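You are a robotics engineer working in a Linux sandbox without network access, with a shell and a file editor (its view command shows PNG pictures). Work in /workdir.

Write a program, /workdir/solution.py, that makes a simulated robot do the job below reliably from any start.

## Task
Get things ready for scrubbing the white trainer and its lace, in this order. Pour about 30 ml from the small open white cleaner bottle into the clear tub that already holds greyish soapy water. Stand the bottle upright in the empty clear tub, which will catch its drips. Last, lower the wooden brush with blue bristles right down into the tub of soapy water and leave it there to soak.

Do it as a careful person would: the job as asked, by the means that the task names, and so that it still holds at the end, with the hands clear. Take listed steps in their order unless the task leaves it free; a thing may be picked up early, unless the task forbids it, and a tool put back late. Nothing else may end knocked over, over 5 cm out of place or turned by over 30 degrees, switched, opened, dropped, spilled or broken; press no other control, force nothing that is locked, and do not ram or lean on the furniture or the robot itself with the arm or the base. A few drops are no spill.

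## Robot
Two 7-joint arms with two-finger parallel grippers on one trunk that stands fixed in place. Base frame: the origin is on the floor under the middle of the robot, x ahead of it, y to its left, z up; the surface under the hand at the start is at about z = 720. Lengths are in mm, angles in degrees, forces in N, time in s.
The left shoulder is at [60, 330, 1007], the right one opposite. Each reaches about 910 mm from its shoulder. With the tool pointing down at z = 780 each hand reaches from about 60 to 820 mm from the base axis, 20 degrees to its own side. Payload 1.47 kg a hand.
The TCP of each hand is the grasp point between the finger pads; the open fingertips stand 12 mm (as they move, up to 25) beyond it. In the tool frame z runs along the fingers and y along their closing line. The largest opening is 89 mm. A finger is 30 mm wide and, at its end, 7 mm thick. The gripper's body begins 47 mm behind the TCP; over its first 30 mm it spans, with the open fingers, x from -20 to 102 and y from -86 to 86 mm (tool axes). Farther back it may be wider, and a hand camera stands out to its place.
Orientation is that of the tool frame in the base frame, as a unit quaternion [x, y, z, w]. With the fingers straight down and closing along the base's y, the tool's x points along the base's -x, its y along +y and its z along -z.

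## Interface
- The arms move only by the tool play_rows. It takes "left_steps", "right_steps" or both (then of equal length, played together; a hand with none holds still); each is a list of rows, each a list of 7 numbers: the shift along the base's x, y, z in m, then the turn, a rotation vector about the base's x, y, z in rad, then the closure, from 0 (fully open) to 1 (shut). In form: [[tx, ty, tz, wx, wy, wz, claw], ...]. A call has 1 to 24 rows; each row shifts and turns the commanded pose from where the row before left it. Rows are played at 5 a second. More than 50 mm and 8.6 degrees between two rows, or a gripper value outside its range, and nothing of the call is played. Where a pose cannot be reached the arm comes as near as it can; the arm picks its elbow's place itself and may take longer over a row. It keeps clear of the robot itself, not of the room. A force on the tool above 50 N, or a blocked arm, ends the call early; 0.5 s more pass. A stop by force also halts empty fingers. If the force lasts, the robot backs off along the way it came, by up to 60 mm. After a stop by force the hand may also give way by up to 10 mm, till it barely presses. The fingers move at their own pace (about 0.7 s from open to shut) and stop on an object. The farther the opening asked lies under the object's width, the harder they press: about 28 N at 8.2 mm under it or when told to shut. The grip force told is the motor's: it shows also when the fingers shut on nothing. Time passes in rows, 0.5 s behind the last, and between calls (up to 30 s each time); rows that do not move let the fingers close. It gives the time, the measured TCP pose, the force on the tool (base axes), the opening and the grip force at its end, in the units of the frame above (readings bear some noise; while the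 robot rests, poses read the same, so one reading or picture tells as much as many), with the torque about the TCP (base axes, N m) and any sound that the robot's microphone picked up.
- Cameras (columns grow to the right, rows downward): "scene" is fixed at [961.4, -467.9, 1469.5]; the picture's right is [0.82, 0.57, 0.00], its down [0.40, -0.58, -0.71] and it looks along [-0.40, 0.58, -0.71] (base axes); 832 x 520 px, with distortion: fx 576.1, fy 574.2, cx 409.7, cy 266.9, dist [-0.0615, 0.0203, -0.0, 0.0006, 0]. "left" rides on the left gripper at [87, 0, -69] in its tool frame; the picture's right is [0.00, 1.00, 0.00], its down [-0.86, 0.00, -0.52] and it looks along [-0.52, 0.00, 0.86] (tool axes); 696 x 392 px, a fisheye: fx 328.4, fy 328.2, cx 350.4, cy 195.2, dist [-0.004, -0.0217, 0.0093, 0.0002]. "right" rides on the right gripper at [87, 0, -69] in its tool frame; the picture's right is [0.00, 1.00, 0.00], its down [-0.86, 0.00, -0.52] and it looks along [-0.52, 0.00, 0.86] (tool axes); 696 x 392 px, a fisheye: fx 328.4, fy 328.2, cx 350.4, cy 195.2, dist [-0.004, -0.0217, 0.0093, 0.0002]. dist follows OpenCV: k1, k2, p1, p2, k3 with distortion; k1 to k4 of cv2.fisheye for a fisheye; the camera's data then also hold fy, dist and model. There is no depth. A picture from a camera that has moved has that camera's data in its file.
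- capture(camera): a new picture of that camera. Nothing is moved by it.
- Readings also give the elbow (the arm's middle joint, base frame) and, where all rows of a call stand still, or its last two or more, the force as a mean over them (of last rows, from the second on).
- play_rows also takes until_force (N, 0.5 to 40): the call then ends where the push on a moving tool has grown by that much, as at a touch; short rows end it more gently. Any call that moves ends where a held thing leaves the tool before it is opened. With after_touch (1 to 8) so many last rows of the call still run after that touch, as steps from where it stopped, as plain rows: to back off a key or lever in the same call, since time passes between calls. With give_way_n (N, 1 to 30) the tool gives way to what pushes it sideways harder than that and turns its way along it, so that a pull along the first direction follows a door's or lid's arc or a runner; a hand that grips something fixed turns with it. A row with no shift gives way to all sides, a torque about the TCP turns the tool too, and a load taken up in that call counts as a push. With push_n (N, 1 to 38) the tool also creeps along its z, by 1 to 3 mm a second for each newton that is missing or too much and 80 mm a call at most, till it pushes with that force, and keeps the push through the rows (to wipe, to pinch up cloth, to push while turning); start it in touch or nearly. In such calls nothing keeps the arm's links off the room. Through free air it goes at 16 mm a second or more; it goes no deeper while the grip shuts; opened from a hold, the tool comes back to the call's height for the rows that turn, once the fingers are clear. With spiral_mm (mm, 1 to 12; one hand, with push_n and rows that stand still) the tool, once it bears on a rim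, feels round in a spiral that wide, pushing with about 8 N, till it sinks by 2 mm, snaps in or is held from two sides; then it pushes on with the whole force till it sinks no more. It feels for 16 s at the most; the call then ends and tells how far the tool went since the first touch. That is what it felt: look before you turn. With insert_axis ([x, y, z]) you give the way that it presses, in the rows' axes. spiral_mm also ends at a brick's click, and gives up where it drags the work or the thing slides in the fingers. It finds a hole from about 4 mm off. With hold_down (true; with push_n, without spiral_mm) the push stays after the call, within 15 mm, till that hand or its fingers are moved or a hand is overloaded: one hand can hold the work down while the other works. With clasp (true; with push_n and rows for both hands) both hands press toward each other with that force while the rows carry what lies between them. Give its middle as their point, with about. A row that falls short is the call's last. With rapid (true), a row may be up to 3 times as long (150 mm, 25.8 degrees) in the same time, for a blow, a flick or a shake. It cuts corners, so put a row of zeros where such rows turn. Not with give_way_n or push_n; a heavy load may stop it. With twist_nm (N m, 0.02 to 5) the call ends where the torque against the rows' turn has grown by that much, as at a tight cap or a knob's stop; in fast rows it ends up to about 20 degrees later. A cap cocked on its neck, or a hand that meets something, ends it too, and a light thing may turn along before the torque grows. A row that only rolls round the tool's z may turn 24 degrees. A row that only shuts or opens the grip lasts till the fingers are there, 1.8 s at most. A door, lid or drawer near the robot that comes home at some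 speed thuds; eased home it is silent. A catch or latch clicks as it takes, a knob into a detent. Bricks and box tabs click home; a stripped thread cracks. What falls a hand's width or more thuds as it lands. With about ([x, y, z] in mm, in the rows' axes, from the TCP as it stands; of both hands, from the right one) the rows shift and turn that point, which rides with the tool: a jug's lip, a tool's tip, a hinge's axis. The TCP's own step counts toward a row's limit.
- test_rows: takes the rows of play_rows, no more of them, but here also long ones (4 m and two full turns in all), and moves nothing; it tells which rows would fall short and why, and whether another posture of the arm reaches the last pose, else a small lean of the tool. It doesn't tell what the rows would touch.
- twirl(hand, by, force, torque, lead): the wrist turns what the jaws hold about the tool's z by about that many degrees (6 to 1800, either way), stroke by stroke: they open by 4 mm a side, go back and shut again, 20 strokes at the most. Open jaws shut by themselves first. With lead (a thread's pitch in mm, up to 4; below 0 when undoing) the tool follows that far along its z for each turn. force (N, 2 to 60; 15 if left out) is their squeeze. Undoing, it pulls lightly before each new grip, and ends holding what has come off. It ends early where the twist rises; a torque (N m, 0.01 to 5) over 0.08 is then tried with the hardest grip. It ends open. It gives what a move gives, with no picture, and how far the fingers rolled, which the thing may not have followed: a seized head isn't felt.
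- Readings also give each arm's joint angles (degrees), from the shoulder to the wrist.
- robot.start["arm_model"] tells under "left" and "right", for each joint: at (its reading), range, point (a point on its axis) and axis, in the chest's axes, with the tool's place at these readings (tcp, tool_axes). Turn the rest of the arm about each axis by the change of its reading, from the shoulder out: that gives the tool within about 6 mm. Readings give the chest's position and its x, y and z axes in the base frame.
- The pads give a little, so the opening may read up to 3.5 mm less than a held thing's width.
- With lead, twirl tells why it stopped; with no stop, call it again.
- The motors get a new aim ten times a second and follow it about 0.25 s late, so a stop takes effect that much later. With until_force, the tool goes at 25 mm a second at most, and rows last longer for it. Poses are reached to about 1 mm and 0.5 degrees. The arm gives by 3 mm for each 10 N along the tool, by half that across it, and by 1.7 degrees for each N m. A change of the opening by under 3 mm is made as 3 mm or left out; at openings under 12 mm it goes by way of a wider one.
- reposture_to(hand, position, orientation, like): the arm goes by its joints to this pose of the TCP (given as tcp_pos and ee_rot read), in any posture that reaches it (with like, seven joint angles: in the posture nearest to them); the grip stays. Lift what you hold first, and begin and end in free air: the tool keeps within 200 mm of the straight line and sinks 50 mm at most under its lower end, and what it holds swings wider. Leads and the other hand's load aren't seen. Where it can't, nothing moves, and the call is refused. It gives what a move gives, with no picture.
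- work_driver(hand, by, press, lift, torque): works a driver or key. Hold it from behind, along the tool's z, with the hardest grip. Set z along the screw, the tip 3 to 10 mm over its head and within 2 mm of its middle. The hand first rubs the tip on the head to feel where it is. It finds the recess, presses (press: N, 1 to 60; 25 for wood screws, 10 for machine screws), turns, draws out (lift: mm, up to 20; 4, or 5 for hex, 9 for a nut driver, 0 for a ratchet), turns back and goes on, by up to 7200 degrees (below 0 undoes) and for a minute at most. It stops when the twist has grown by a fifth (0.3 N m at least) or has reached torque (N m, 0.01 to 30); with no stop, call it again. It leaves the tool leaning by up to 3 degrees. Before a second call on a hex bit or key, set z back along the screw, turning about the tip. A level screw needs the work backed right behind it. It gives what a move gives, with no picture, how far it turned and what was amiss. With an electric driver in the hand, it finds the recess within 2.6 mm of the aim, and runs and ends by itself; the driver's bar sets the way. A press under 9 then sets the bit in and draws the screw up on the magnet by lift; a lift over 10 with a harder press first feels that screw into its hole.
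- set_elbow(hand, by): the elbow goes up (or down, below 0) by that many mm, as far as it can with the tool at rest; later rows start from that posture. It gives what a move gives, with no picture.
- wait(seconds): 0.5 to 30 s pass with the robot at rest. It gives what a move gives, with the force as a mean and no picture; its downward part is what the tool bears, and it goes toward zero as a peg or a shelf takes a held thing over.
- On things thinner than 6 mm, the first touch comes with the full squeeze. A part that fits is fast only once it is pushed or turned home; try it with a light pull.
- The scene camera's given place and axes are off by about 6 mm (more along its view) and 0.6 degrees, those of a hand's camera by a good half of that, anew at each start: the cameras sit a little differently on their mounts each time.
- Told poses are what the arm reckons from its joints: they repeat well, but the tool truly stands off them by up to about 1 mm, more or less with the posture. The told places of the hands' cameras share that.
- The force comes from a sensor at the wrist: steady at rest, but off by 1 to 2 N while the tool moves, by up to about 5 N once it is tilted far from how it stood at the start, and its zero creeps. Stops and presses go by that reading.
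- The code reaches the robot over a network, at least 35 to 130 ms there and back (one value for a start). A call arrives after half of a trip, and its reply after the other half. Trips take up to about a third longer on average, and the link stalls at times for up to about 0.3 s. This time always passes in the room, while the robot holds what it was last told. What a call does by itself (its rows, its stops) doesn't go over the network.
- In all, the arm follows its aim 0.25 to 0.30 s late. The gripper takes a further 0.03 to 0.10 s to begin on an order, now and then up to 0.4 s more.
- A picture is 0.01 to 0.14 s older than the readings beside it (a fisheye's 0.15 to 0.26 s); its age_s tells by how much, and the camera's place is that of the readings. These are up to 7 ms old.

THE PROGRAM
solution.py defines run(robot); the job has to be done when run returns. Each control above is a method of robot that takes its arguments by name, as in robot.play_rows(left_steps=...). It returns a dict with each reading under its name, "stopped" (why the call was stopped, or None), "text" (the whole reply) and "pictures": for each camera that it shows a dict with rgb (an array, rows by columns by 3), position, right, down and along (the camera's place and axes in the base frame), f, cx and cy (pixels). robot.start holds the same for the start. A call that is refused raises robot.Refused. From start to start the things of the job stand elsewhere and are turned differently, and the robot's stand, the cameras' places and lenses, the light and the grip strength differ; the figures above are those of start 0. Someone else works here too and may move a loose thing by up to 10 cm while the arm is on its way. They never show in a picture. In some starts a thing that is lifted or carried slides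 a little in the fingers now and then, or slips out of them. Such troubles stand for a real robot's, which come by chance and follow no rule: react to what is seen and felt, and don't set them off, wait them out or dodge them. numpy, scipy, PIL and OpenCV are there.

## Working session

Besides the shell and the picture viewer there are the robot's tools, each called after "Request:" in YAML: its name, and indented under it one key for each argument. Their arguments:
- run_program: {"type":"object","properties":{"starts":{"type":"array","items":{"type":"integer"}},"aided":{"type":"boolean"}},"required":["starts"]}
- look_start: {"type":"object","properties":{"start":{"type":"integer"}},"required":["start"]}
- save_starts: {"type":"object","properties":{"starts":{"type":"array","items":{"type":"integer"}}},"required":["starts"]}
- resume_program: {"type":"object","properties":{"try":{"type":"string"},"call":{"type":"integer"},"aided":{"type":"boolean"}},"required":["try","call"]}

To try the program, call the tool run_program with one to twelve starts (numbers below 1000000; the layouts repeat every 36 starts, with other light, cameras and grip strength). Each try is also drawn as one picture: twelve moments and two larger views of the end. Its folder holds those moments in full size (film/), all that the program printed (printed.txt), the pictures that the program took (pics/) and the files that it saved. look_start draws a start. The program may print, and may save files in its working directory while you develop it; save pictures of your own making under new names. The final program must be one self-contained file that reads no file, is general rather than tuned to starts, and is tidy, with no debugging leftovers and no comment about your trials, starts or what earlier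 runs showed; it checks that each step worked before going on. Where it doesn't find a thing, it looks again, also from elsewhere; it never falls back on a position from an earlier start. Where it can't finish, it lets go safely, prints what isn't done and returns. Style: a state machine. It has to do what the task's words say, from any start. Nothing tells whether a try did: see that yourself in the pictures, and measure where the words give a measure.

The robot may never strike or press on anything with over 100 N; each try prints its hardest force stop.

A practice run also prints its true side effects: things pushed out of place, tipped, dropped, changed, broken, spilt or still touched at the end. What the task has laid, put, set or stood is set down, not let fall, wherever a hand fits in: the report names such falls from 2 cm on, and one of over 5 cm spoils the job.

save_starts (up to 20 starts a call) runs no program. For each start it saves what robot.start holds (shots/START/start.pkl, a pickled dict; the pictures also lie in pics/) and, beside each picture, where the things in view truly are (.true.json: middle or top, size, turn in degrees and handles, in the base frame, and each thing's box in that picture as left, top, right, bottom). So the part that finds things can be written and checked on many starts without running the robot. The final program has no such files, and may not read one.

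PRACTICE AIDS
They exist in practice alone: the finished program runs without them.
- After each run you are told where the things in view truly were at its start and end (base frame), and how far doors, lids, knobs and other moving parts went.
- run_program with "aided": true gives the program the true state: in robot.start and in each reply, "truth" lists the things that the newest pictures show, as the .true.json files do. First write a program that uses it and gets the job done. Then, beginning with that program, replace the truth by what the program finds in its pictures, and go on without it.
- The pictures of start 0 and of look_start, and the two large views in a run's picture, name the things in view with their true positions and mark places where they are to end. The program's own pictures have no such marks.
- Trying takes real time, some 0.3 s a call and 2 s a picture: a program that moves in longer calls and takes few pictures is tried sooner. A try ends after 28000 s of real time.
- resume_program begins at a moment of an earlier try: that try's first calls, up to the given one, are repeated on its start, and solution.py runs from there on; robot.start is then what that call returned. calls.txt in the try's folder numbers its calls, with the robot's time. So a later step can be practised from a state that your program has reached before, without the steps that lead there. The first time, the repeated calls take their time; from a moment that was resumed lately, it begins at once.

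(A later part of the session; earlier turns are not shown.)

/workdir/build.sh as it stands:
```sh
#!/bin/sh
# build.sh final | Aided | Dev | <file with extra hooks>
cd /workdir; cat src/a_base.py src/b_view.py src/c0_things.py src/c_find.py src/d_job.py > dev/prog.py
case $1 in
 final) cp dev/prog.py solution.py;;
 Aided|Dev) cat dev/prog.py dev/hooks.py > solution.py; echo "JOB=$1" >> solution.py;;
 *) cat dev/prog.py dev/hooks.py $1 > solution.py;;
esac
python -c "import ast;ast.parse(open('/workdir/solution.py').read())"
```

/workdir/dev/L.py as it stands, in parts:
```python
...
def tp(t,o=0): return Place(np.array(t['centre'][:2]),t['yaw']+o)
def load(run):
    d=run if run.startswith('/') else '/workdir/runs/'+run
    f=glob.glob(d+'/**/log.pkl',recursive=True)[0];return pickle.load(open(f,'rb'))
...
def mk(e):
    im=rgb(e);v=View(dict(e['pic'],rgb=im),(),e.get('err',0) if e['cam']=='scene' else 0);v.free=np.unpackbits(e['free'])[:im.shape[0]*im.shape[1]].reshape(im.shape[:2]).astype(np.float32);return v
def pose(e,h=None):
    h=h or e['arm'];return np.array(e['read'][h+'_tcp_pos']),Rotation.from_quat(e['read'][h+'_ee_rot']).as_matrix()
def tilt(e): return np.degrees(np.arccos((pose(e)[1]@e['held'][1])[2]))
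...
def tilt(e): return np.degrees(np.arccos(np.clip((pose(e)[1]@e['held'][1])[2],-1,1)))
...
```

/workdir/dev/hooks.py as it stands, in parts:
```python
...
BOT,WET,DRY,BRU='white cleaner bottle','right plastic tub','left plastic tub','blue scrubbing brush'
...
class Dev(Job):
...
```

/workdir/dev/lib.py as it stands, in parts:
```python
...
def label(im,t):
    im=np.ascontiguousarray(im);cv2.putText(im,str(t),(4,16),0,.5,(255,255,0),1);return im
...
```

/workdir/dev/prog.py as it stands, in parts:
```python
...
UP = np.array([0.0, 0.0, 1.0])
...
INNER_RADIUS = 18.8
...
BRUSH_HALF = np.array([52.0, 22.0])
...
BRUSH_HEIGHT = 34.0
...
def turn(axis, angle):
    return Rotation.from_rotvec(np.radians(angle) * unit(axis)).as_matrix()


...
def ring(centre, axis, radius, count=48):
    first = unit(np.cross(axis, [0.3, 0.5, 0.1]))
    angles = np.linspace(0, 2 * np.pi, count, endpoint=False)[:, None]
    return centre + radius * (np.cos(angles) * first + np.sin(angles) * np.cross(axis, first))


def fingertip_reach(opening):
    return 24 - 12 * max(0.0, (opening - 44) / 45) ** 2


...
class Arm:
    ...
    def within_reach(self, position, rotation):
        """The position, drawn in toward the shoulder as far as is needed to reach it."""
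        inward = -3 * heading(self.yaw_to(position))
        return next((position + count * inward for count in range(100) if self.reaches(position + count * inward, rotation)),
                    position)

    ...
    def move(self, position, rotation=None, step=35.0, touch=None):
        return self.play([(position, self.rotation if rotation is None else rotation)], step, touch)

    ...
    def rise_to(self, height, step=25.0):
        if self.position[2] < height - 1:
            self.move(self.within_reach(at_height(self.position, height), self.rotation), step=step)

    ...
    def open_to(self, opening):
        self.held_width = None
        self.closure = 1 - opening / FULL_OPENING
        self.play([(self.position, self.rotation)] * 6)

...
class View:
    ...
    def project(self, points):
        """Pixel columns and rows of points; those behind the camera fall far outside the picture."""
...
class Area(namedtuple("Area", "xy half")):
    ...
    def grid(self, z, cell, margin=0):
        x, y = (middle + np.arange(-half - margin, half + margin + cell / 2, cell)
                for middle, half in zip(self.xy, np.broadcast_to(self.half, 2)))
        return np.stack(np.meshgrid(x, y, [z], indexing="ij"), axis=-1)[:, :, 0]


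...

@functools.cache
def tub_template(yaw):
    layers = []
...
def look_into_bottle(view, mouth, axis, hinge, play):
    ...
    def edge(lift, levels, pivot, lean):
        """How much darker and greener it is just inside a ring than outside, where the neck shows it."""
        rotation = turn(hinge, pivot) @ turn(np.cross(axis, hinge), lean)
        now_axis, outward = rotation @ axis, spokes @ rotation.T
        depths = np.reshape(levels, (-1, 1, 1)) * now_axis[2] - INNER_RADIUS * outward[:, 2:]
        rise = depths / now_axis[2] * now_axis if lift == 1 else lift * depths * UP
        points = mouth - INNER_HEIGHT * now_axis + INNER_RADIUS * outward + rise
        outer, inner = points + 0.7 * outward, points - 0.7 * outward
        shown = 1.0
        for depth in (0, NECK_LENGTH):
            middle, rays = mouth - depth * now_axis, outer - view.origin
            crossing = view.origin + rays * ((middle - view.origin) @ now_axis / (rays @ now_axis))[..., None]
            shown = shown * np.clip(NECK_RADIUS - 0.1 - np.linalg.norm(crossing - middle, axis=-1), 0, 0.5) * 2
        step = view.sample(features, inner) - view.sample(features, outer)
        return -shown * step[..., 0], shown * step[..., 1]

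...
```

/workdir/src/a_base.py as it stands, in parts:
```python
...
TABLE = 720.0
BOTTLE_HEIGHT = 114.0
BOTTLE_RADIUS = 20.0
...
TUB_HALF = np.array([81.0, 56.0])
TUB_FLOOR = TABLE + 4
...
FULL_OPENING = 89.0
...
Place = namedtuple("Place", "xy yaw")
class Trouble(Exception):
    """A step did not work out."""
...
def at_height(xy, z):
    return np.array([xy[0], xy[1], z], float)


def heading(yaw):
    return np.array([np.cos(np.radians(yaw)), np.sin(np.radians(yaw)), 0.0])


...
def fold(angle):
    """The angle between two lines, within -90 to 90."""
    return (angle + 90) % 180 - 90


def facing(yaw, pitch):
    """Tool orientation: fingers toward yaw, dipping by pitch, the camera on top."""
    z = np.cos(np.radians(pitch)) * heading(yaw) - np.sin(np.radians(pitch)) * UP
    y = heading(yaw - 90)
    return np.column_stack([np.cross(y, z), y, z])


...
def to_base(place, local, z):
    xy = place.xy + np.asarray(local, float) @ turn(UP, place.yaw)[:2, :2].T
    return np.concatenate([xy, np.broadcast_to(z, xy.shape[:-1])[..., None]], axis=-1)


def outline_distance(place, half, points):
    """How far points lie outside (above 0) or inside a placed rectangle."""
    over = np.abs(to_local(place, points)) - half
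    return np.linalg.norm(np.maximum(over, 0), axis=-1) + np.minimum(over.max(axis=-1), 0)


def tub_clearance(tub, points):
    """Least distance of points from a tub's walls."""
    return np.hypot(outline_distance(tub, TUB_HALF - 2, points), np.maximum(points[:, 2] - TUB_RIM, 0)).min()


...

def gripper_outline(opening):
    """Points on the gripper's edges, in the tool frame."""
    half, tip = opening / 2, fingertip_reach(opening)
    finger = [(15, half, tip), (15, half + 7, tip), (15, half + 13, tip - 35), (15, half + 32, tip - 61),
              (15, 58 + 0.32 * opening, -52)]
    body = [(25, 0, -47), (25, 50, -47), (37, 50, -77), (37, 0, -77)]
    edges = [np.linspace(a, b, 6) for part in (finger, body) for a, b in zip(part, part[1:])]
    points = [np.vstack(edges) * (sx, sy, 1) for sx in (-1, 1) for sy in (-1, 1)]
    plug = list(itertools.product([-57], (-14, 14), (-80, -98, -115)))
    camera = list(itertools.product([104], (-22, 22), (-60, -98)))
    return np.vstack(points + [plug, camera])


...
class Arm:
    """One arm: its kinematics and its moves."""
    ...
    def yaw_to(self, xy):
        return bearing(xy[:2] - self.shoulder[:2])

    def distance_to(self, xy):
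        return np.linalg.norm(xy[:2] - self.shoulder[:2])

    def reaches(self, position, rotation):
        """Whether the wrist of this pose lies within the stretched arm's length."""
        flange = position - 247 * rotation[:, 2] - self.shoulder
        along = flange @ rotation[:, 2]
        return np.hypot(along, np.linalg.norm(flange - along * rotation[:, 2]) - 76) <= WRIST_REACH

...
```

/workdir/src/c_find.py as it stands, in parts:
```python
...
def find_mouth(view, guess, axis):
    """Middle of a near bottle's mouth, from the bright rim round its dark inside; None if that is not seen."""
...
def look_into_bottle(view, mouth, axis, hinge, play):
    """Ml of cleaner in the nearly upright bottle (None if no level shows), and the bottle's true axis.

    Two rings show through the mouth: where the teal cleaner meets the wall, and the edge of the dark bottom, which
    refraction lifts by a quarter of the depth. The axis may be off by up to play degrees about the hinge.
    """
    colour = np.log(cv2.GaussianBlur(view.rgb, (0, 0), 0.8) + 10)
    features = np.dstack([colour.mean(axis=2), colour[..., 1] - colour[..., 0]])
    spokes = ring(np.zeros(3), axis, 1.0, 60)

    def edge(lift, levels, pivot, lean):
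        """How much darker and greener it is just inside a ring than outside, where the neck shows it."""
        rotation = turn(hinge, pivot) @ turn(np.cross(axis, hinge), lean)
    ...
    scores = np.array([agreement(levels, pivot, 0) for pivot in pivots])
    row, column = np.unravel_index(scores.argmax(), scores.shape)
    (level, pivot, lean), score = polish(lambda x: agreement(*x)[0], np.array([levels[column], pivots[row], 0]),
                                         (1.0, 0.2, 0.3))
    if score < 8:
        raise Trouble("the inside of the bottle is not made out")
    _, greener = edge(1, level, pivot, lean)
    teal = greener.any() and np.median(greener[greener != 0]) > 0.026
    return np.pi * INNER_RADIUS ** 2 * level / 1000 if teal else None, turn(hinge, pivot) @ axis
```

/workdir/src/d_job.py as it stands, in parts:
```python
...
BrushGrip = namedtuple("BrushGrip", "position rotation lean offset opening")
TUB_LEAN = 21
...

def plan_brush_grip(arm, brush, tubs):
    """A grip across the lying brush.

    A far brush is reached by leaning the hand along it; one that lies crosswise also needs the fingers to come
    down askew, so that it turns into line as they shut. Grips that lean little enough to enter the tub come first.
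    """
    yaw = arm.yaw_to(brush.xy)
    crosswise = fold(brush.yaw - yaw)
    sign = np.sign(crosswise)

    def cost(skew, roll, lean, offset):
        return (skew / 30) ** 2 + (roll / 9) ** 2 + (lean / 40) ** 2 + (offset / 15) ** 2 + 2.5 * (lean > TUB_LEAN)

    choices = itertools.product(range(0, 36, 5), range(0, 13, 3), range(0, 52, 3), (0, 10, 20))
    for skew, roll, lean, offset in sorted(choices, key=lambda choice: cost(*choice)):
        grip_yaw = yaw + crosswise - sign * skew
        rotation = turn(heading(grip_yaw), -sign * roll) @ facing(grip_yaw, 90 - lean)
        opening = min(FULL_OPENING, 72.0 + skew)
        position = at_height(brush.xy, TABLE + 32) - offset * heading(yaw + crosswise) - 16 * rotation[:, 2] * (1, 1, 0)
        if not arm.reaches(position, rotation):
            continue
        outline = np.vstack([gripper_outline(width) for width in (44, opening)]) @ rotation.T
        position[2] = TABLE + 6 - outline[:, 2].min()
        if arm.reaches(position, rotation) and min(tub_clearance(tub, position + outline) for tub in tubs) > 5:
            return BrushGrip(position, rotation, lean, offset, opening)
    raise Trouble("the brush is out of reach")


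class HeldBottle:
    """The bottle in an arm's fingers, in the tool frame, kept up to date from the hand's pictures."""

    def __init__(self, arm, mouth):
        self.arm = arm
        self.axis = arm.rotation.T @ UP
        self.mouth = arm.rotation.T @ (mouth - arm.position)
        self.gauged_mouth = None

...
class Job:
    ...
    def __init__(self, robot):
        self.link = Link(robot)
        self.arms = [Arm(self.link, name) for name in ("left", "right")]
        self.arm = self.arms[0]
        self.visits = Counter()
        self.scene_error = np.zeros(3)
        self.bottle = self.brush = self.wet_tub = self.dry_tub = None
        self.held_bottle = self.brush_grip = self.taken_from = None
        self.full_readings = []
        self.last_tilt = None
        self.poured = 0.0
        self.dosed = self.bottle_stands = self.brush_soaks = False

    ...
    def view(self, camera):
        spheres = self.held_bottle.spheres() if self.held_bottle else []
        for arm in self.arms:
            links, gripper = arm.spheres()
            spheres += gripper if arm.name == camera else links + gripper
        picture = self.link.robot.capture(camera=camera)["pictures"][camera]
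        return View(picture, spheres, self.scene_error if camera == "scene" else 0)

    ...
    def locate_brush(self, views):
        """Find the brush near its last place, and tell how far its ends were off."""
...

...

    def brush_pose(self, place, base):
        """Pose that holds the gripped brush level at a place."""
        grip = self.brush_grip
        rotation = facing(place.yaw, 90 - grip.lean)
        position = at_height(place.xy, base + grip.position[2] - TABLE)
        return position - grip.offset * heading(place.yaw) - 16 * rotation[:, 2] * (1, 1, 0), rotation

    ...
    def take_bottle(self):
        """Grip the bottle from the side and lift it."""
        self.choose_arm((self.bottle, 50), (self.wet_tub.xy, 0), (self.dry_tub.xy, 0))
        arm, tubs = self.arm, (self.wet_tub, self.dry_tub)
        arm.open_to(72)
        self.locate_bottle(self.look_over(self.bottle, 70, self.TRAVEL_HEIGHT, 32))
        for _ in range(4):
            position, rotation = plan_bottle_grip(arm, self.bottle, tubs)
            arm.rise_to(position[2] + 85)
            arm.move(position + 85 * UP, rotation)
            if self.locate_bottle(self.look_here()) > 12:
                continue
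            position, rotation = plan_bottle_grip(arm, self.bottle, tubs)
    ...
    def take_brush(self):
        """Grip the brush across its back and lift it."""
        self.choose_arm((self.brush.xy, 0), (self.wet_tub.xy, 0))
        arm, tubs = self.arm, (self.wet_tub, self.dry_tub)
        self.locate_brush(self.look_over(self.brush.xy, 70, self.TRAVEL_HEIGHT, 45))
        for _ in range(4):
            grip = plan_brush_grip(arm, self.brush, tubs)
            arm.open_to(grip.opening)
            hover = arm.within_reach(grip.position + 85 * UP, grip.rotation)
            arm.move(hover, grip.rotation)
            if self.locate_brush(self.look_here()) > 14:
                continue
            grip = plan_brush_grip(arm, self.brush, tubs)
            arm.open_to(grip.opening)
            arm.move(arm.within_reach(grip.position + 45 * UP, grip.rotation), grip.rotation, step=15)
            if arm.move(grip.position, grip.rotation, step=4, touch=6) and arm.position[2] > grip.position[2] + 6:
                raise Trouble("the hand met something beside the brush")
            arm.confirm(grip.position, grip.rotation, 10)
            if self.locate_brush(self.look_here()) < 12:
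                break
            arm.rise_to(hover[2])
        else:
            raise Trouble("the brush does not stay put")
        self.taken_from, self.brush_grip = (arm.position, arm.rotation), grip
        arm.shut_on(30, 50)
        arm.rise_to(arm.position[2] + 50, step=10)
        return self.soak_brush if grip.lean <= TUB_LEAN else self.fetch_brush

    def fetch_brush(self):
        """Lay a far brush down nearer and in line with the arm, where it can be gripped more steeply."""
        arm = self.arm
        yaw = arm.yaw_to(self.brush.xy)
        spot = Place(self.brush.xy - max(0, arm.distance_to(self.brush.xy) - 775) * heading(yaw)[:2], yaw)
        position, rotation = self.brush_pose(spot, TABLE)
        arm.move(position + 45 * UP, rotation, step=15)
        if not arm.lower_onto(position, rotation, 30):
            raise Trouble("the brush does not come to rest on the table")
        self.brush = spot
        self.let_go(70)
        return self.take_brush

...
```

Request:
run_program:
  starts: [50,51,52,53,54,55]
  aided: true

```text
start 50: the program ran to its end; ended at 179 s after 105 calls; force stops 0; side effects: none; picture: runs/016_start50/film.png
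truly, at the start (base frame, mm): white cleaner bottle middle [870.0, 183.0, 777.0], turned -116.0 degrees; right plastic tub middle [580.0, 60.0, 751.0], turned 0.0 degrees; left plastic tub middle [650.0, -110.0, 751.0], turned -90.0 degrees; blue scrubbing brush middle [747.0, 144.0, 737.0], turned 81.0 degrees; purple toothbrush middle [574.0, 211.0, 728.0], turned 40.0 degrees; black suede brush middle [630.0, 309.0, 730.0], turned -20.0 degrees; sponge middle [730.0, -280.0, 736.0]
truly, at the end (base frame, mm): white cleaner bottle middle [649.0, -109.0, 781.0], turned -142.0 degrees; right plastic tub middle [580.0, 60.0, 751.0], turned 0.0 degrees; left plastic tub middle [650.0, -110.0, 751.0], turned -90.0 degrees; blue scrubbing brush middle [582.0, 63.0, 741.0], turned 89.0 degrees; white shoelace middle [555.0, 479.0, 735.0]; black suede brush middle [630.0, 309.0, 730.0], turned -20.0 degrees; purple toothbrush middle [574.0, 211.0, 728.0], turned 40.0 degrees; unlaced white trainer middle [680.0, 536.0, 773.0], turned -138.0 degrees; red cloth middle [739.0, 404.0, 733.0], its own corners [[571.0, 409.0, 743.0], [752.0, 394.0, 725.0], [831.0, 487.0, 723.0], [788.0, 413.0, 773.0]], 45% lying open; sponge middle [730.0, -280.0, 736.0]
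truly, parts that move: spray bottle trigger turns from 0 (shut) to 20 (open) degrees: -0 at the start, -0 to -0 on the way, -0 at the end
Done: about 30 ml poured, the bottle stands in the empty tub, the brush soaks.
[46.5, 45.6] [(None, 46.1), (96.1, 16.1), (96.1, 16.1)]

start 51: the program ran to its end; ended at 256 s after 158 calls; force stops 0; side effects: none; picture: runs/016_start51/film.png
truly, at the start (base frame, mm): white cleaner bottle middle [924.0, 141.0, 777.0], turned -74.0 degrees; right plastic tub middle [625.0, 114.0, 751.0], turned 77.0 degrees; left plastic tub middle [650.0, -60.0, 751.0], turned -90.0 degrees; blue scrubbing brush middle [824.0, 250.0, 737.0], turned -89.0 degrees
truly, at the end (base frame, mm): white cleaner bottle middle [649.0, -55.0, 781.0], turned -105.0 degrees; right plastic tub middle [625.0, 114.0, 751.0], turned 77.0 degrees; left plastic tub middle [650.0, -60.0, 751.0], turned -90.0 degrees; blue scrubbing brush middle [621.0, 110.0, 741.0], turned -19.0 degrees; white shoelace middle [555.0, 529.0, 735.0]; purple toothbrush middle [574.0, 261.0, 728.0], turned 40.0 degrees; black suede brush middle [630.0, 359.0, 730.0], turned -20.0 degrees; red cloth middle [740.0, 454.0, 733.0], its own corners [[571.0, 459.0, 743.0], [752.0, 444.0, 725.0], [831.0, 537.0, 723.0], [788.0, 463.0, 773.0]], 45% lying open; unlaced white trainer middle [680.0, 586.0, 773.0], turned -138.0 degrees; sponge middle [730.0, -230.0, 736.0]
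truly, parts that move: spray bottle trigger turns from 0 (shut) to 20 (open) degrees: -0 at the start, -0 to -0 on the way, -0 at the end
take_bottle: the held thing has slipped
Done: about 30 ml poured, the bottle stands in the empty tub, the brush soaks.
[48.9, 49.3, 37.0, 37.8] [(None, 43.4), (97.3, 13.4), (97.3, -11.9)]

start 52: the program ran to its end; ended at 212 s after 129 calls; force stops 0; side effects: none; picture: runs/016_start52/film.png
truly, at the start (base frame, mm): white cleaner bottle middle [759.0, -49.0, 777.0], turned 45.0 degrees; right plastic tub middle [594.0, 15.0, 751.0], turned 95.0 degrees; left plastic tub middle [700.0, -160.0, 751.0], turned -90.0 degrees; blue scrubbing brush middle [866.0, 137.0, 737.0], turned 106.0 degrees
truly, at the end (base frame, mm): white cleaner bottle middle [698.0, -159.0, 781.0], turned 68.0 degrees; right plastic tub middle [594.0, 15.0, 751.0], turned 95.0 degrees; left plastic tub middle [700.0, -160.0, 751.0], turned -90.0 degrees; blue scrubbing brush middle [592.0, 18.0, 741.0], turned -175.0 degrees; white shoelace middle [605.0, 429.0, 735.0]; unlaced white trainer middle [730.0, 486.0, 773.0], turned -138.0 degrees; black suede brush middle [680.0, 259.0, 730.0], turned -20.0 degrees; purple toothbrush middle [624.0, 161.0, 728.0], turned 40.0 degrees; sponge middle [780.0, -330.0, 736.0]; red cloth middle [789.0, 354.0, 733.0], its own corners [[621.0, 359.0, 743.0], [802.0, 344.0, 725.0], [881.0, 437.0, 723.0], [838.0, 363.0, 773.0]], 45% lying open
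truly, parts that move: spray bottle trigger turns from 0 (shut) to 20 (open) degrees: -0 at the start, -0 to -0 on the way, -0 at the end
Done: about 30 ml poured, the bottle stands in the empty tub, the brush soaks.
[44.0, 44.1] [(None, 44.1), (97.0, 14.1), (97.0, -5.0)]

start 53: the program ran to its end; ended at 356 s after 215 calls; force stops 0; side effects: none; picture: runs/016_start53/film.png
truly, at the start (base frame, mm): white cleaner bottle middle [776.0, -107.0, 777.0], turned 130.0 degrees; right plastic tub middle [580.0, 10.0, 751.0], turned 0.0 degrees; left plastic tub middle [650.0, -160.0, 751.0], turned -90.0 degrees; blue scrubbing brush middle [699.0, 167.0, 737.0], turned -97.0 degrees; purple toothbrush middle [574.0, 162.0, 728.0], turned 40.0 degrees; black suede brush middle [630.0, 259.0, 730.0], turned -20.0 degrees; white shoelace middle [555.0, 430.0, 735.0]
truly, at the end (base frame, mm): white cleaner bottle middle [641.0, -160.0, 781.0], turned 124.0 degrees; right plastic tub middle [581.0, 10.0, 751.0], turned 0.0 degrees; left plastic tub middle [650.0, -160.0, 751.0], turned -90.0 degrees; blue scrubbing brush middle [583.0, 13.0, 741.0], turned -91.0 degrees; white shoelace middle [555.0, 430.0, 735.0]; unlaced white trainer middle [680.0, 486.0, 773.0], turned -138.0 degrees; black suede brush middle [630.0, 259.0, 730.0], turned -20.0 degrees; sponge middle [730.0, -330.0, 736.0]; purple toothbrush middle [574.0, 162.0, 728.0], turned 40.0 degrees; red cloth middle [739.0, 354.0, 733.0], its own corners [[571.0, 359.0, 743.0], [752.0, 344.0, 725.0], [830.0, 437.0, 723.0], [788.0, 363.0, 773.0]], 45% lying open
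truly, parts that move: spray bottle trigger turns from 0 (shut) to 20 (open) degrees: -0 at the start, -0 to -0 on the way, -0 at the end
take_bottle: the held thing has slipped
take_brush: the held thing has slipped
take_brush: the held thing has slipped
Done: about 31 ml poured, the bottle stands in the empty tub, the brush soaks.
[52.8, 52.3, 51.1] [(None, 52.3), (93.8, 21.2), (93.8, 22.4)]

start 54: the program ran to its end; ended at 178 s after 104 calls; force stops 0; side effects: none; picture: runs/016_start54/film.png
truly, at the start (base frame, mm): white cleaner bottle middle [917.0, 123.0, 777.0], turned 135.0 degrees; right plastic tub middle [580.0, 10.0, 751.0], turned 0.0 degrees; left plastic tub middle [630.0, -178.0, 751.0], turned -80.0 degrees; blue scrubbing brush middle [744.0, 107.0, 737.0], turned -158.0 degrees; purple toothbrush middle [574.0, 161.0, 728.0], turned 40.0 degrees; black suede brush middle [630.0, 259.0, 730.0], turned -20.0 degrees; white shoelace middle [555.0, 429.0, 735.0]
truly, at the end (base frame, mm): white cleaner bottle middle [628.0, -175.0, 781.0], turned 103.0 degrees; right plastic tub middle [580.0, 10.0, 751.0], turned 0.0 degrees; left plastic tub middle [630.0, -178.0, 751.0], turned -80.0 degrees; blue scrubbing brush middle [583.0, 12.0, 741.0], turned 89.0 degrees; white shoelace middle [555.0, 429.0, 735.0]; unlaced white trainer middle [680.0, 486.0, 773.0], turned -138.0 degrees; black suede brush middle [630.0, 259.0, 730.0], turned -20.0 degrees; sponge middle [730.0, -330.0, 736.0]; purple toothbrush middle [574.0, 161.0, 728.0], turned 40.0 degrees; red cloth middle [739.0, 354.0, 733.0], its own corners [[571.0, 359.0, 743.0], [752.0, 344.0, 725.0], [831.0, 437.0, 723.0], [788.0, 363.0, 773.0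]], 45% lying open
truly, parts that move: spray bottle trigger turns from 0 (shut) to 20 (open) degrees: -0 at the start, -0 to -0 on the way, -0 at the end
Done: about 30 ml poured, the bottle stands in the empty tub, the brush soaks.
[49.4, 48.8] [(None, 49.1), (95.0, 18.9), (95.0, 19.1)]

start 55: the program ran to its end; ended at 319 s after 185 calls; force stops 0; side effects: none; picture: runs/016_start55/film.png
truly, at the start (base frame, mm): white cleaner bottle middle [903.0, 88.0, 777.0], turned 53.0 degrees; right plastic tub middle [580.0, 10.0, 751.0], turned 0.0 degrees; left plastic tub middle [650.0, -160.0, 751.0], turned -90.0 degrees; blue scrubbing brush middle [787.0, 185.0, 737.0], turned -40.0 degrees; purple toothbrush middle [574.0, 161.0, 728.0], turned 40.0 degrees; white shoelace middle [555.0, 429.0, 735.0]; black suede brush middle [630.0, 259.0, 730.0], turned -20.0 degrees
truly, at the end (base frame, mm): white cleaner bottle middle [654.0, -162.0, 781.0], turned 32.0 degrees; right plastic tub middle [580.0, 10.0, 751.0], turned 0.0 degrees; left plastic tub middle [650.0, -160.0, 751.0], turned -90.0 degrees; blue scrubbing brush middle [581.0, 10.0, 741.0], turned -89.0 degrees; white shoelace middle [555.0, 429.0, 735.0]; unlaced white trainer middle [680.0, 486.0, 773.0], turned -138.0 degrees; black suede brush middle [630.0, 259.0, 730.0], turned -20.0 degrees; sponge middle [730.0, -330.0, 736.0]; purple toothbrush middle [574.0, 161.0, 728.0], turned 40.0 degrees; red cloth middle [739.0, 354.0, 733.0], its own corners [[571.0, 359.0, 743.0], [752.0, 344.0, 725.0], [831.0, 437.0, 723.0], [788.0, 363.0, 773.0]], 45% lying open
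truly, parts that move: spray bottle trigger turns from 0 (shut) to 20 (open) degrees: -0 at the start, -0 to -0 on the way, -0 at the end
soak_brush: the held thing has slipped
soak_brush: the held thing has slipped
Done: about 30 ml poured, the bottle stands in the empty tub, the brush soaks.
[49.2, 44.9, 45.5] [(None, 45.5), (96.3, 15.5), (96.3, 15.5)]
```

```bash
cd /workdir/dev && cat > t_up2.py <<'E'
from L import *
ims=[]
for spec in sys.argv[1:]:
    r,k=spec.split(':')
    log,mv,d=load(r);P=[e for e in log if e['held'] and e['cam']!='scene' and tilt(e)<15]
    for e in [P[int(i)] for i in k.split(',')]:
        v=mk(e);p,R=pose(e);a=R@e['held'][1];m=find_mouth(v,p+R@e['held'][0],a)
        if m is None: continue
        V,a2=look_into_bottle(v,m,a,R[:,1],3);V=V or 0
        u=v.project(m);K=3.;c=cv2.resize(cv2.getRectSubPix(v.rgb,(111,111),tuple(u)),None,fx=K,fy=K,interpolation=cv2.INTER_CUBIC)
        c=np.clip(c*1.6,0,255).astype(np.uint8)
        for W,col in((V/4,(255,255,0)),(V,(255,0,0))):
            for q in v.project(ring(m-(112-W/1.11)*a2,a2,18.8,24)): cv2.circle(c,tuple(((q-u+55.5)*K).astype(int).tolist()),1,col,-1)
        o=v.origin-m;off=np.linalg.norm(o-(o@a2)*a2);pv=np.degrees(np.arccos(min(1,a@a2)))
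        ims.append(label(c,f'{r[-4:]} V{V:.1f} off{off:.0f} h{o@a2:.0f} pv{pv:.1f} t{e["truth"].get(BOT,{}).get("tilt")}'))
grid(ims,6,'a')
E
python t_up2.py 016_start51:0,1,2,4 016_start55:0,2
```

```text
(no output)
```

View /workdir/view/a.png

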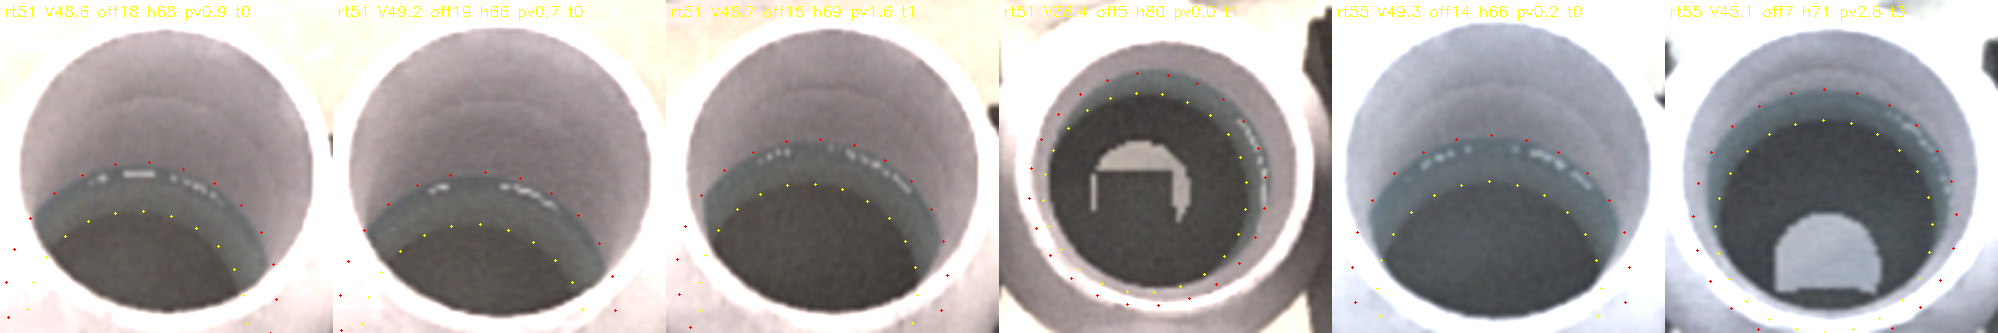

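```bash
cd /workdir/dev && cat > t_g4.py <<'E'
from L import *
import prog,inspect
if not os.path.exists('g4.pkl'):
  D=[]
  for d in sorted(glob.glob('/workdir/runs/01[3456]_*')):
    log,mv,_=load(d);P=[e for e in log if e['held'] and e['cam']!='scene']
    k=[i for i,e in enumerate(P) if tilt(e)>40][0]
    for i,e in enumerate(P):
        if tilt(e)>15: continue
        v=mk(e);p,R=pose(e);a=R@e['held'][1];m=find_mouth(v,p+R@e['held'][0],a)
        if m is None or (m-p)@a<26: continue
        try: V,a2=look_into_bottle(v,m,a,R[:,1],10)
        except Trouble: continue
        if V and V>10: D.append((d[-11:],i>k,{x:e[x] for x in('png','pic','free','cam')},m,a2,R[:,1]))
  pickle.dump(D,open('g4.pkl','wb'))
D=pickle.load(open('g4.pkl','rb'));src=inspect.getsource(prog.look_into_bottle)
src=src.replace("+ INNER_RADIUS * outward + rise","+ (R1 if lift==1 else R2) * outward + rise").replace("(-1, 1, 1)) * now_axis[2]","(-1, 1, 1)) * now_axis[2]")
VV=[mk(x[2]) for x in D];off=np.array([np.linalg.norm(np.cross(v.origin-x[3],x[4])) for v,x in zip(VV,D)]);keys=[x[:2] for x in D]
print(len(D),np.histogram(off,[0,4,8,11,14,17,30])[0])
for R1,R2 in eval(sys.argv[1]):
    g=dict(vars(prog),R1=R1,R2=R2);exec(src,g)
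    V=np.array([g['look_into_bottle'](v,x[3],x[4],x[5],2.5)[0] or np.nan for v,x in zip(VV,D)])
    if (R1,R2)==(18.8,18.8): V0=V;ref={k:np.median([a for a,o,kk in zip(V,off,keys) if kk==k and o>11] or [np.nan]) for k in set(keys)}
    r=V-np.array([ref[k] for k in keys]);post=np.array([k[1] for k in keys])
    print(R1,R2,*['pre' if not p else '| post' for p in (0,)],*['%.1f±%.1f'%(np.nanmean(r[m]),np.nanstd(r[m])) if np.isfinite(r[m]).any() else '-' for p in (0,1) for a,b in((0,8),(8,11),(11,15),(15,30)) for m in [(off>a)&(off<=b)&(post==p)]])
E
python t_g4.py "[(18.8,18.8),(18.4,18.8),(18.4,18.4),(18.0,18.4),(18.0,18.0),(17.6,18.0),(17.6,17.6)]" 2>&1 | grep -v Warn
```

```text
139 [ 4 11 17 58 29 20]
18.8 18.8 pre -6.7±4.2 -0.2±0.3 -0.2±0.6 -0.1±0.5 - - 2.4±8.0 -0.6±2.0
18.4 18.8 pre -2.9±3.1 2.3±0.3 2.0±0.6 1.9±0.6 - - 5.4±7.8 1.8±2.2
18.4 18.4 pre -5.1±3.5 0.9±0.1 0.9±0.6 0.6±0.5 - - 3.7±8.0 0.2±2.1
18.0 18.4 pre -2.5±3.6 3.4±0.6 3.2±0.6 2.8±0.6 - - 6.8±7.8 2.6±2.3
18.0 18.0 pre -3.3±3.5 2.2±0.5 1.9±0.7 1.8±0.5 - - 4.9±7.9 1.0±2.2
17.6 18.0 pre -0.2±3.1 4.9±0.5 4.3±0.7 4.0±0.6 - - 8.0±7.7 3.5±2.3
17.6 17.6 pre -1.0±3.1 2.9±0.3 3.2±0.7 2.9±0.6 - - 6.5±7.9 2.0±2.5
```

```bash
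cd /workdir && python - <<'E'
p='src/c_find.py';s=open(p).read()
s=s.replace('''    return np.pi * INNER_RADIUS ** 2 * level / 1000 if teal else None, turn(hinge, pivot) @ axis
''','''    true_axis = turn(hinge, pivot) @ axis
    seen_aslant = np.linalg.norm(np.cross(view.origin - mouth, true_axis)) > 8.5
    return np.pi * INNER_RADIUS ** 2 * level / 1000 if teal and seen_aslant and level > 10 else None, true_axis
''')
s=s.replace('''refraction lifts by a quarter of the depth. The axis may be off by up to play degrees about the hinge.''','''refraction lifts by a quarter of the depth. They tell the level unless it is shallow or seen from straight above.
    The axis may be off by up to play degrees about the hinge.''')
open(p,'w').write(s)
E
./build.sh Dev; cd dev; cat > t_mv.py <<'E'
from L import *
for d in sorted(glob.glob('/workdir/runs/'+sys.argv[1])):
    log,mv,_=load(d)
    for nm in (BOT,BRU,WET,DRY):
        L=[e for e in log if nm in e['truth']]
        for a,b in zip(L,L[1:]):
            p,q=np.array(a['truth'][nm]['centre']),np.array(b['truth'][nm]['centre'])
            ms=[m for m in mv if a['read']['t']<=m[2]['t']<=b['read']['t']]
            grip=any(m[2][h+'_grasp_force']>5 and np.linalg.norm(np.array(m[2][h+'_tcp_pos'])-p)<150 for m in ms for h in('left','right'))
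            if np.linalg.norm(p-q)>6 and not grip and p[2]<782:
                print(d[-7:],nm[:5],'moved',(q-p)[:2],'dyaw',b['truth'][nm]['yaw']-a['truth'][nm]['yaw'],'tcp dist %.0f -> %.0f'%tuple(np.linalg.norm(pose(e)[0]-p) for e in(a,b)),'t',a['read']['t'],b['read']['t'])
E
python t_mv.py '01[3456]_*'
```

```text
start37 blue  moved [61. -3.] dyaw 0.0 tcp dist 101 -> 16 t 136.3 143.6
start38 blue  moved [-54. -83.] dyaw 0.0 tcp dist 99 -> 13 t 105.9 113.5
start40 blue  moved [  3. -97.] dyaw 3.0 tcp dist 97 -> 13 t 100.6 108.0
start41 blue  moved [-45. -43.] dyaw 1.0 tcp dist 101 -> 234 t 143.7 159.2
start46 blue  moved [ 34. -67.] dyaw -8.0 tcp dist 102 -> 234 t 103.2 120.1
start49 blue  moved [-77.  44.] dyaw 1.0 tcp dist 104 -> 18 t 107.7 115.8
start51 blue  moved [ 13. -89.] dyaw -1.0 tcp dist 104 -> 20 t 197.8 206.1
```

```bash
cd /workdir && python - <<'E'
p='src/d_job.py';s=open(p).read()
a=s.index("def plan_brush_grip");b=s.index("class HeldBottle")
s=s[:a]+'''def plan_brush_grip(arm, brush, tubs, bottle, bumps):
    """A grip across the lying brush that is clear of the tubs and the bottle.

    A far brush is reached by leaning the hand along it; one that lies crosswise also needs the fingers to come
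    down askew, so that it turns into line as they shut. Grips that lean little enough to enter the tub come first.
    After bumps into something beside the brush, the fingers open less and try its two ends in turn.
    """
    yaw = arm.yaw_to(brush.xy)
    crosswise = fold(brush.yaw - yaw)
    sign = np.sign(crosswise)

    def cost(skew, roll, lean, offset, opening):
        return ((skew / 30) ** 2 + (roll / 9) ** 2 + (lean / 40) ** 2 + (offset / 15) ** 2 + 2.5 * (lean > TUB_LEAN)
                + (72 - opening) / 20)

    def clearance(points):
        above = np.maximum(points[:, 2] - TUB_FLOOR - BOTTLE_HEIGHT, 0)
        beside = np.maximum(np.linalg.norm(points[:, :2] - bottle, axis=1) - BOTTLE_RADIUS, 0)
        return min(np.hypot(above, beside).min() - 12, *(tub_clearance(tub, points) for tub in tubs))

    offsets, openings = ([25 if bumps % 2 else -25], [58]) if bumps else ([0, 10, 20, -20], [72, 58])
    choices = sorted(itertools.product(range(0, 36, 5), range(0, 13, 3), range(0, 52, 3), offsets, openings),
                     key=lambda choice: cost(*choice))
    for least_clearance, (skew, roll, lean, offset, opening) in itertools.product((5, -6), choices):
        grip_yaw = yaw + crosswise - sign * skew
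        rotation = turn(heading(grip_yaw), -sign * roll) @ facing(grip_yaw, 90 - lean)
        opening = min(FULL_OPENING, opening + skew)
        position = at_height(brush.xy, TABLE + 32) - offset * heading(yaw + crosswise) - 16 * rotation[:, 2] * (1, 1, 0)
        if not arm.reaches(position, rotation):
            continue
        outline = np.vstack([gripper_outline(width) for width in (44, opening)]) @ rotation.T
        position[2] = TABLE + 6 - outline[:, 2].min()
        if arm.reaches(position, rotation) and clearance(position + outline) > least_clearance:
            return BrushGrip(position, rotation, lean, offset, opening)
    raise Trouble("the brush is out of reach")


'''+s[b:]
s=s.replace("def gripper_outline","def gripper_outline")
s=s.replace('''        arm, tubs = self.arm, (self.wet_tub, self.dry_tub)
        self.locate_brush(''','''        arm = self.arm
        self.locate_brush(''')
s=s.replace("plan_brush_grip(arm, self.brush, tubs)","self.choose_brush_grip()")
s=s.replace('''                raise Trouble("the hand met something beside the brush")''','''                self.bumps.append(self.brush.xy)
                raise Trouble("the hand met something beside the brush")''')
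s=s.replace('''    def brush_pose(self''','''    def choose_brush_grip(self):
        bumps = sum(np.linalg.norm(xy - self.brush.xy) < 15 for xy in self.bumps)
        return plan_brush_grip(self.arm, self.brush, (self.wet_tub, self.dry_tub), self.bottle, bumps)

    def brush_pose(self''')
s=s.replace("        self.full_readings = []\n","        self.bumps = []\n        self.full_readings = []\n")
open(p,'w').write(s)
p='src/a_base.py';s=open(p).read()
s=s.replace("def gripper_outline(","@functools.cache\ndef gripper_outline(")
open(p,'w').write(s)
E
./build.sh Dev; cd dev; cat > t_bp.py <<'E'
from L import *
import json,time,types
from lib import load_start
rng=np.random.default_rng(0);res=[];t0=time.time()
import re
for s in range(36):
    st=pickle.load(open(f'/workdir/shots/{s}/start.pkl','rb'));T={}
    for f in glob.glob(f'/workdir/shots/{s}/**/*.true.json',recursive=True):
        j=json.load(open(f));j=j if isinstance(j,list) else j.get('things',j.get('truth'))
        T.update({t['name']:t for t in j})
    if not all(k in T for k in(BOT,WET,DRY,BRU)): print('miss',s);continue
    link=types.SimpleNamespace(robot=types.SimpleNamespace(start=st),readings=st);arms=[Arm(link,n) for n in('left','right')]
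    tubs=[tp(T[k],90) for k in(WET,DRY)];b0=tp(T[BRU])
    for k in range(12):
        b=Place(b0.xy+rng.uniform(50,100)*heading(rng.uniform(0,360))[:2]*(k>0),b0.yaw)
        pts=to_base(b,np.array(list(itertools.product(np.linspace(-52,52,7),(-22,22)))),730)
        gap=min(outline_distance(t,TUB_HALF,pts).min() for t in tubs)
        if gap<8: continue
        arm=min(arms,key=lambda a:max(a.distance_to(b.xy),a.distance_to(tubs[0].xy)))
        try: g=plan_brush_grip(arm,b,tubs,tubs[1].xy,0);res.append((s,k,1,g.lean,gap,arm.distance_to(b.xy),fold(b.yaw-arm.yaw_to(b.xy))))
        except Trouble: res.append((s,k,0,0,gap,arm.distance_to(b.xy),fold(b.yaw-arm.yaw_to(b.xy))))
r=np.array(res);print(len(r),'fail',(r[:,2]==0).sum(),'fetch',(r[:,3]>21).sum(),time.time()-t0);print(r[r[:,2]==0][:,[0,1,4,5,6]].round().astype(int).tolist())
E
python t_bp.py
```

```text
410 fail 22 fetch 47 37.51243996620178
[[0, 1, 209, 865, 86], [0, 2, 231, 900, 89], [0, 4, 224, 890, 88], [0, 5, 247, 904, 86], [0, 6, 250, 902, 85], [0, 10, 202, 846, 84], [1, 1, 233, 934, -24], [1, 6, 182, 902, -21], [1, 10, 179, 898, -22], [3, 2, 192, 895, 31], [3, 7, 171, 902, 33], [3, 9, 188, 913, 32], [3, 11, 181, 916, 32], [15, 4, 197, 841, -88], [16, 4, 206, 910, -59], [16, 6, 267, 893, -64], [16, 8, 210, 888, -60], [16, 9, 229, 882, -61], [16, 10, 232, 894, -61], [35, 2, 153, 845, -86], [35, 4, 169, 869, -86], [35, 7, 239, 908, 90]]
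```

```bash
cd /workdir && python - <<'E'
p='src/d_job.py';s=open(p).read()
s=s.replace('''offset, opening)
    raise Trouble("the brush is out of reach")''','''offset, opening)
    return None''').replace('"""A grip across the lying brush that is clear of the tubs and the bottle.','"""A grip across the lying brush that is clear of the tubs and the bottle, or None.')
s=s.replace('''            grip = self.choose_brush_grip()
            arm.open_to(grip.opening)
            hover''','''            grip = self.choose_brush_grip()
            if grip is None:
                return self.drag_brush
            arm.open_to(grip.opening)
            hover''')
s=s.replace('''            grip = self.choose_brush_grip()
            arm.open_to(grip.opening)
            arm.move(arm.within''','''            grip = self.choose_brush_grip() or grip
            arm.open_to(grip.opening)
            arm.move(arm.within''')
s=s.replace('''    def fetch_brush(self):''','''    def drag_brush(self):
        """Press the shut fingertips on a brush that lies too far off to grip, and draw it nearer."""
        arm = self.arm
        yaw = arm.yaw_to(self.brush.xy)
        rotation = facing(yaw, 35)
        fingertip = rotation @ (-15, 0, fingertip_reach(0))
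        position = arm.within_reach(at_height(self.brush.xy, TABLE + BRUSH_HEIGHT) - fingertip, rotation)
        if outline_distance(self.brush, BRUSH_HALF, position + fingertip) > -4:
            raise Trouble("the brush is out of reach")
        arm.open_to(0.0)
        arm.move(arm.within_reach(position + 40 * UP, rotation), rotation)
        if arm.move(position - 16 * UP, rotation, step=3, touch=3):
            pull = -70 * heading(yaw)
            arm.move(arm.position + pull - 2 * UP, step=6)
            self.brush = Place(self.brush.xy + pull[:2], self.brush.yaw)
        arm.rise_to(TABLE + 130, step=15)
        return self.take_brush

    def fetch_brush(self):''')
open(p,'w').write(s)
E
cat > dev/x3.py <<'E'
class X(Dev):
    def next_step(s):
        s.dosed=s.bottle_stands=True;return Dev.next_step(s)
    def choose_brush_grip(s):
        if not s.visits[s.drag_brush]: s.b0=s.brush;return None
        print('dragged',(s.brush.xy-s.b0.xy).round(),round(fold(s.brush.yaw-s.b0.yaw)));s.brush_soaks=True;raise SystemExit
    def run(s):
        try: Dev.run(s)
        except SystemExit: print([(m[2]['t'],m[2]['left_contact_force']) for m in s.link.robot.moves if 'drag_brush' in m[1]][2:5])
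JOB=X
E
./build.sh dev/x3.py
```

```text
(no output)
```

Request:
run_program:
  starts: [36,37,52]
  aided: true

```text
start 36: the program ran to its end; ended at 63 s after 31 calls; force stops 0; side effects: none; picture: runs/017_start36/film.png
truly, at the start (base frame, mm): white cleaner bottle middle [848.0, -51.0, 777.0], turned -92.0 degrees; right plastic tub middle [590.0, 67.0, 751.0], turned -96.0 degrees; left plastic tub middle [665.0, -136.0, 751.0], turned 82.0 degrees; blue scrubbing brush middle [863.0, 192.0, 737.0], turned 77.0 degrees; purple toothbrush middle [624.0, 211.0, 728.0], turned 40.0 degrees
truly, at the end (base frame, mm): white cleaner bottle middle [848.0, -51.0, 777.0], turned -92.0 degrees; right plastic tub middle [590.0, 67.0, 751.0], turned -96.0 degrees; left plastic tub middle [665.0, -136.0, 751.0], turned 82.0 degrees; blue scrubbing brush middle [802.0, 203.0, 737.0], turned 72.0 degrees; black suede brush middle [680.0, 309.0, 730.0], turned -20.0 degrees; purple toothbrush middle [624.0, 211.0, 728.0], turned 40.0 degrees; red cloth middle [789.0, 404.0, 733.0], its own corners [[621.0, 409.0, 743.0], [802.0, 394.0, 725.0], [881.0, 487.0, 723.0], [838.0, 413.0, 773.0]], 45% lying open; white shoelace middle [605.0, 479.0, 735.0]; white bottle cap middle [950.0, 20.0, 734.0], turned -90.0 degrees; unlaced white trainer middle [730.0, 536.0, 773.0], turned -138.0 degrees
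dragged [-61.  11.] -5
[(53.9, [-0.4, 0.3, 0.6]), (56.9, [1.3, -0.4, 3.6]), (58.5, [-0.2, 0.2, -0.4])]
[] []

start 37: the program ran to its end; ended at 61 s after 31 calls; force stops 0; side effects: none; picture: runs/017_start37/film.png
truly, at the start (base frame, mm): white cleaner bottle middle [769.0, 53.0, 777.0], turned -140.0 degrees; right plastic tub middle [615.0, 2.0, 751.0], turned -94.0 degrees; left plastic tub middle [700.0, -160.0, 751.0], turned -90.0 degrees; blue scrubbing brush middle [872.0, 136.0, 737.0], turned -37.0 degrees; purple toothbrush middle [624.0, 161.0, 728.0], turned 40.0 degrees; black suede brush middle [680.0, 259.0, 730.0], turned -20.0 degrees; white shoelace middle [605.0, 429.0, 735.0]
truly, at the end (base frame, mm): white cleaner bottle middle [769.0, 53.0, 777.0], turned -140.0 degrees; right plastic tub middle [615.0, 2.0, 751.0], turned -94.0 degrees; left plastic tub middle [700.0, -160.0, 751.0], turned -90.0 degrees; blue scrubbing brush middle [806.0, 152.0, 737.0], turned -37.0 degrees; black suede brush middle [680.0, 259.0, 730.0], turned -20.0 degrees; purple toothbrush middle [624.0, 161.0, 728.0], turned 40.0 degrees; red cloth middle [789.0, 354.0, 733.0], its own corners [[621.0, 359.0, 743.0], [802.0, 344.0, 725.0], [881.0, 437.0, 723.0], [838.0, 363.0, 773.0]], 45% lying open; white bottle cap middle [950.0, -30.0, 734.0], turned -90.0 degrees; white shoelace middle [605.0, 429.0, 735.0]; unlaced white trainer middle [730.0, 486.0, 773.0], turned -138.0 degrees; sponge middle [780.0, -330.0, 736.0]
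dragged [-67.  17.] 1
[(52.5, [-0.4, -0.3, 0.5]), (55.5, [1.5, -0.6, 3.9]), (57.1, [-0.4, -0.3, 0.0])]
[] []

start 52: the program ran to its end; ended at 62 s after 31 calls; force stops 0; side effects: none; picture: runs/017_start52/film.png
truly, at the start (base frame, mm): white cleaner bottle middle [759.0, -49.0, 777.0], turned 45.0 degrees; right plastic tub middle [594.0, 15.0, 751.0], turned 95.0 degrees; left plastic tub middle [700.0, -160.0, 751.0], turned -90.0 degrees; blue scrubbing brush middle [866.0, 137.0, 737.0], turned 106.0 degrees
truly, at the end (base frame, mm): white cleaner bottle middle [759.0, -49.0, 777.0], turned 45.0 degrees; right plastic tub middle [594.0, 15.0, 751.0], turned 95.0 degrees; left plastic tub middle [700.0, -160.0, 751.0], turned -90.0 degrees; blue scrubbing brush middle [804.0, 151.0, 737.0], turned 106.0 degrees; black suede brush middle [680.0, 259.0, 730.0], turned -20.0 degrees; purple toothbrush middle [624.0, 161.0, 728.0], turned 40.0 degrees; red cloth middle [789.0, 354.0, 733.0], its own corners [[621.0, 359.0, 743.0], [802.0, 344.0, 725.0], [881.0, 437.0, 723.0], [838.0, 363.0, 773.0]], 45% lying open; white shoelace middle [605.0, 429.0, 735.0]; white bottle cap middle [950.0, -30.0, 734.0], turned -90.0 degrees; unlaced white trainer middle [730.0, 486.0, 773.0], turned -138.0 degrees; sponge middle [780.0, -330.0, 736.0]
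dragged [-63.  15.] 3
[(53.8, [0.4, 0.1, -1.3]), (56.8, [1.8, -0.4, 1.9]), (58.5, [0.0, 0.5, -1.9])]
[] []
```

```bash
cd /workdir && ./build.sh Dev; ls runs/016_start55 runs/016_start55/film | head -40; python - <<'E'
from PIL import Image
im=Image.open('/workdir/runs/016_start55/film.png');print(im.size)
E
```

```text
runs/016_start55:
calls.txt
film
film.png
log.pkl
pics
printed.txt
solution.py

runs/016_start55/film:
00_0s.png
01_19s.png
02_56s.png
03_74s.png
04_95s.png
05_113s.png
06_141s.png
07_169s.png
08_205s.png
09_234s.png
10_295s.png
11_319s.png
(1280, 1000)
```

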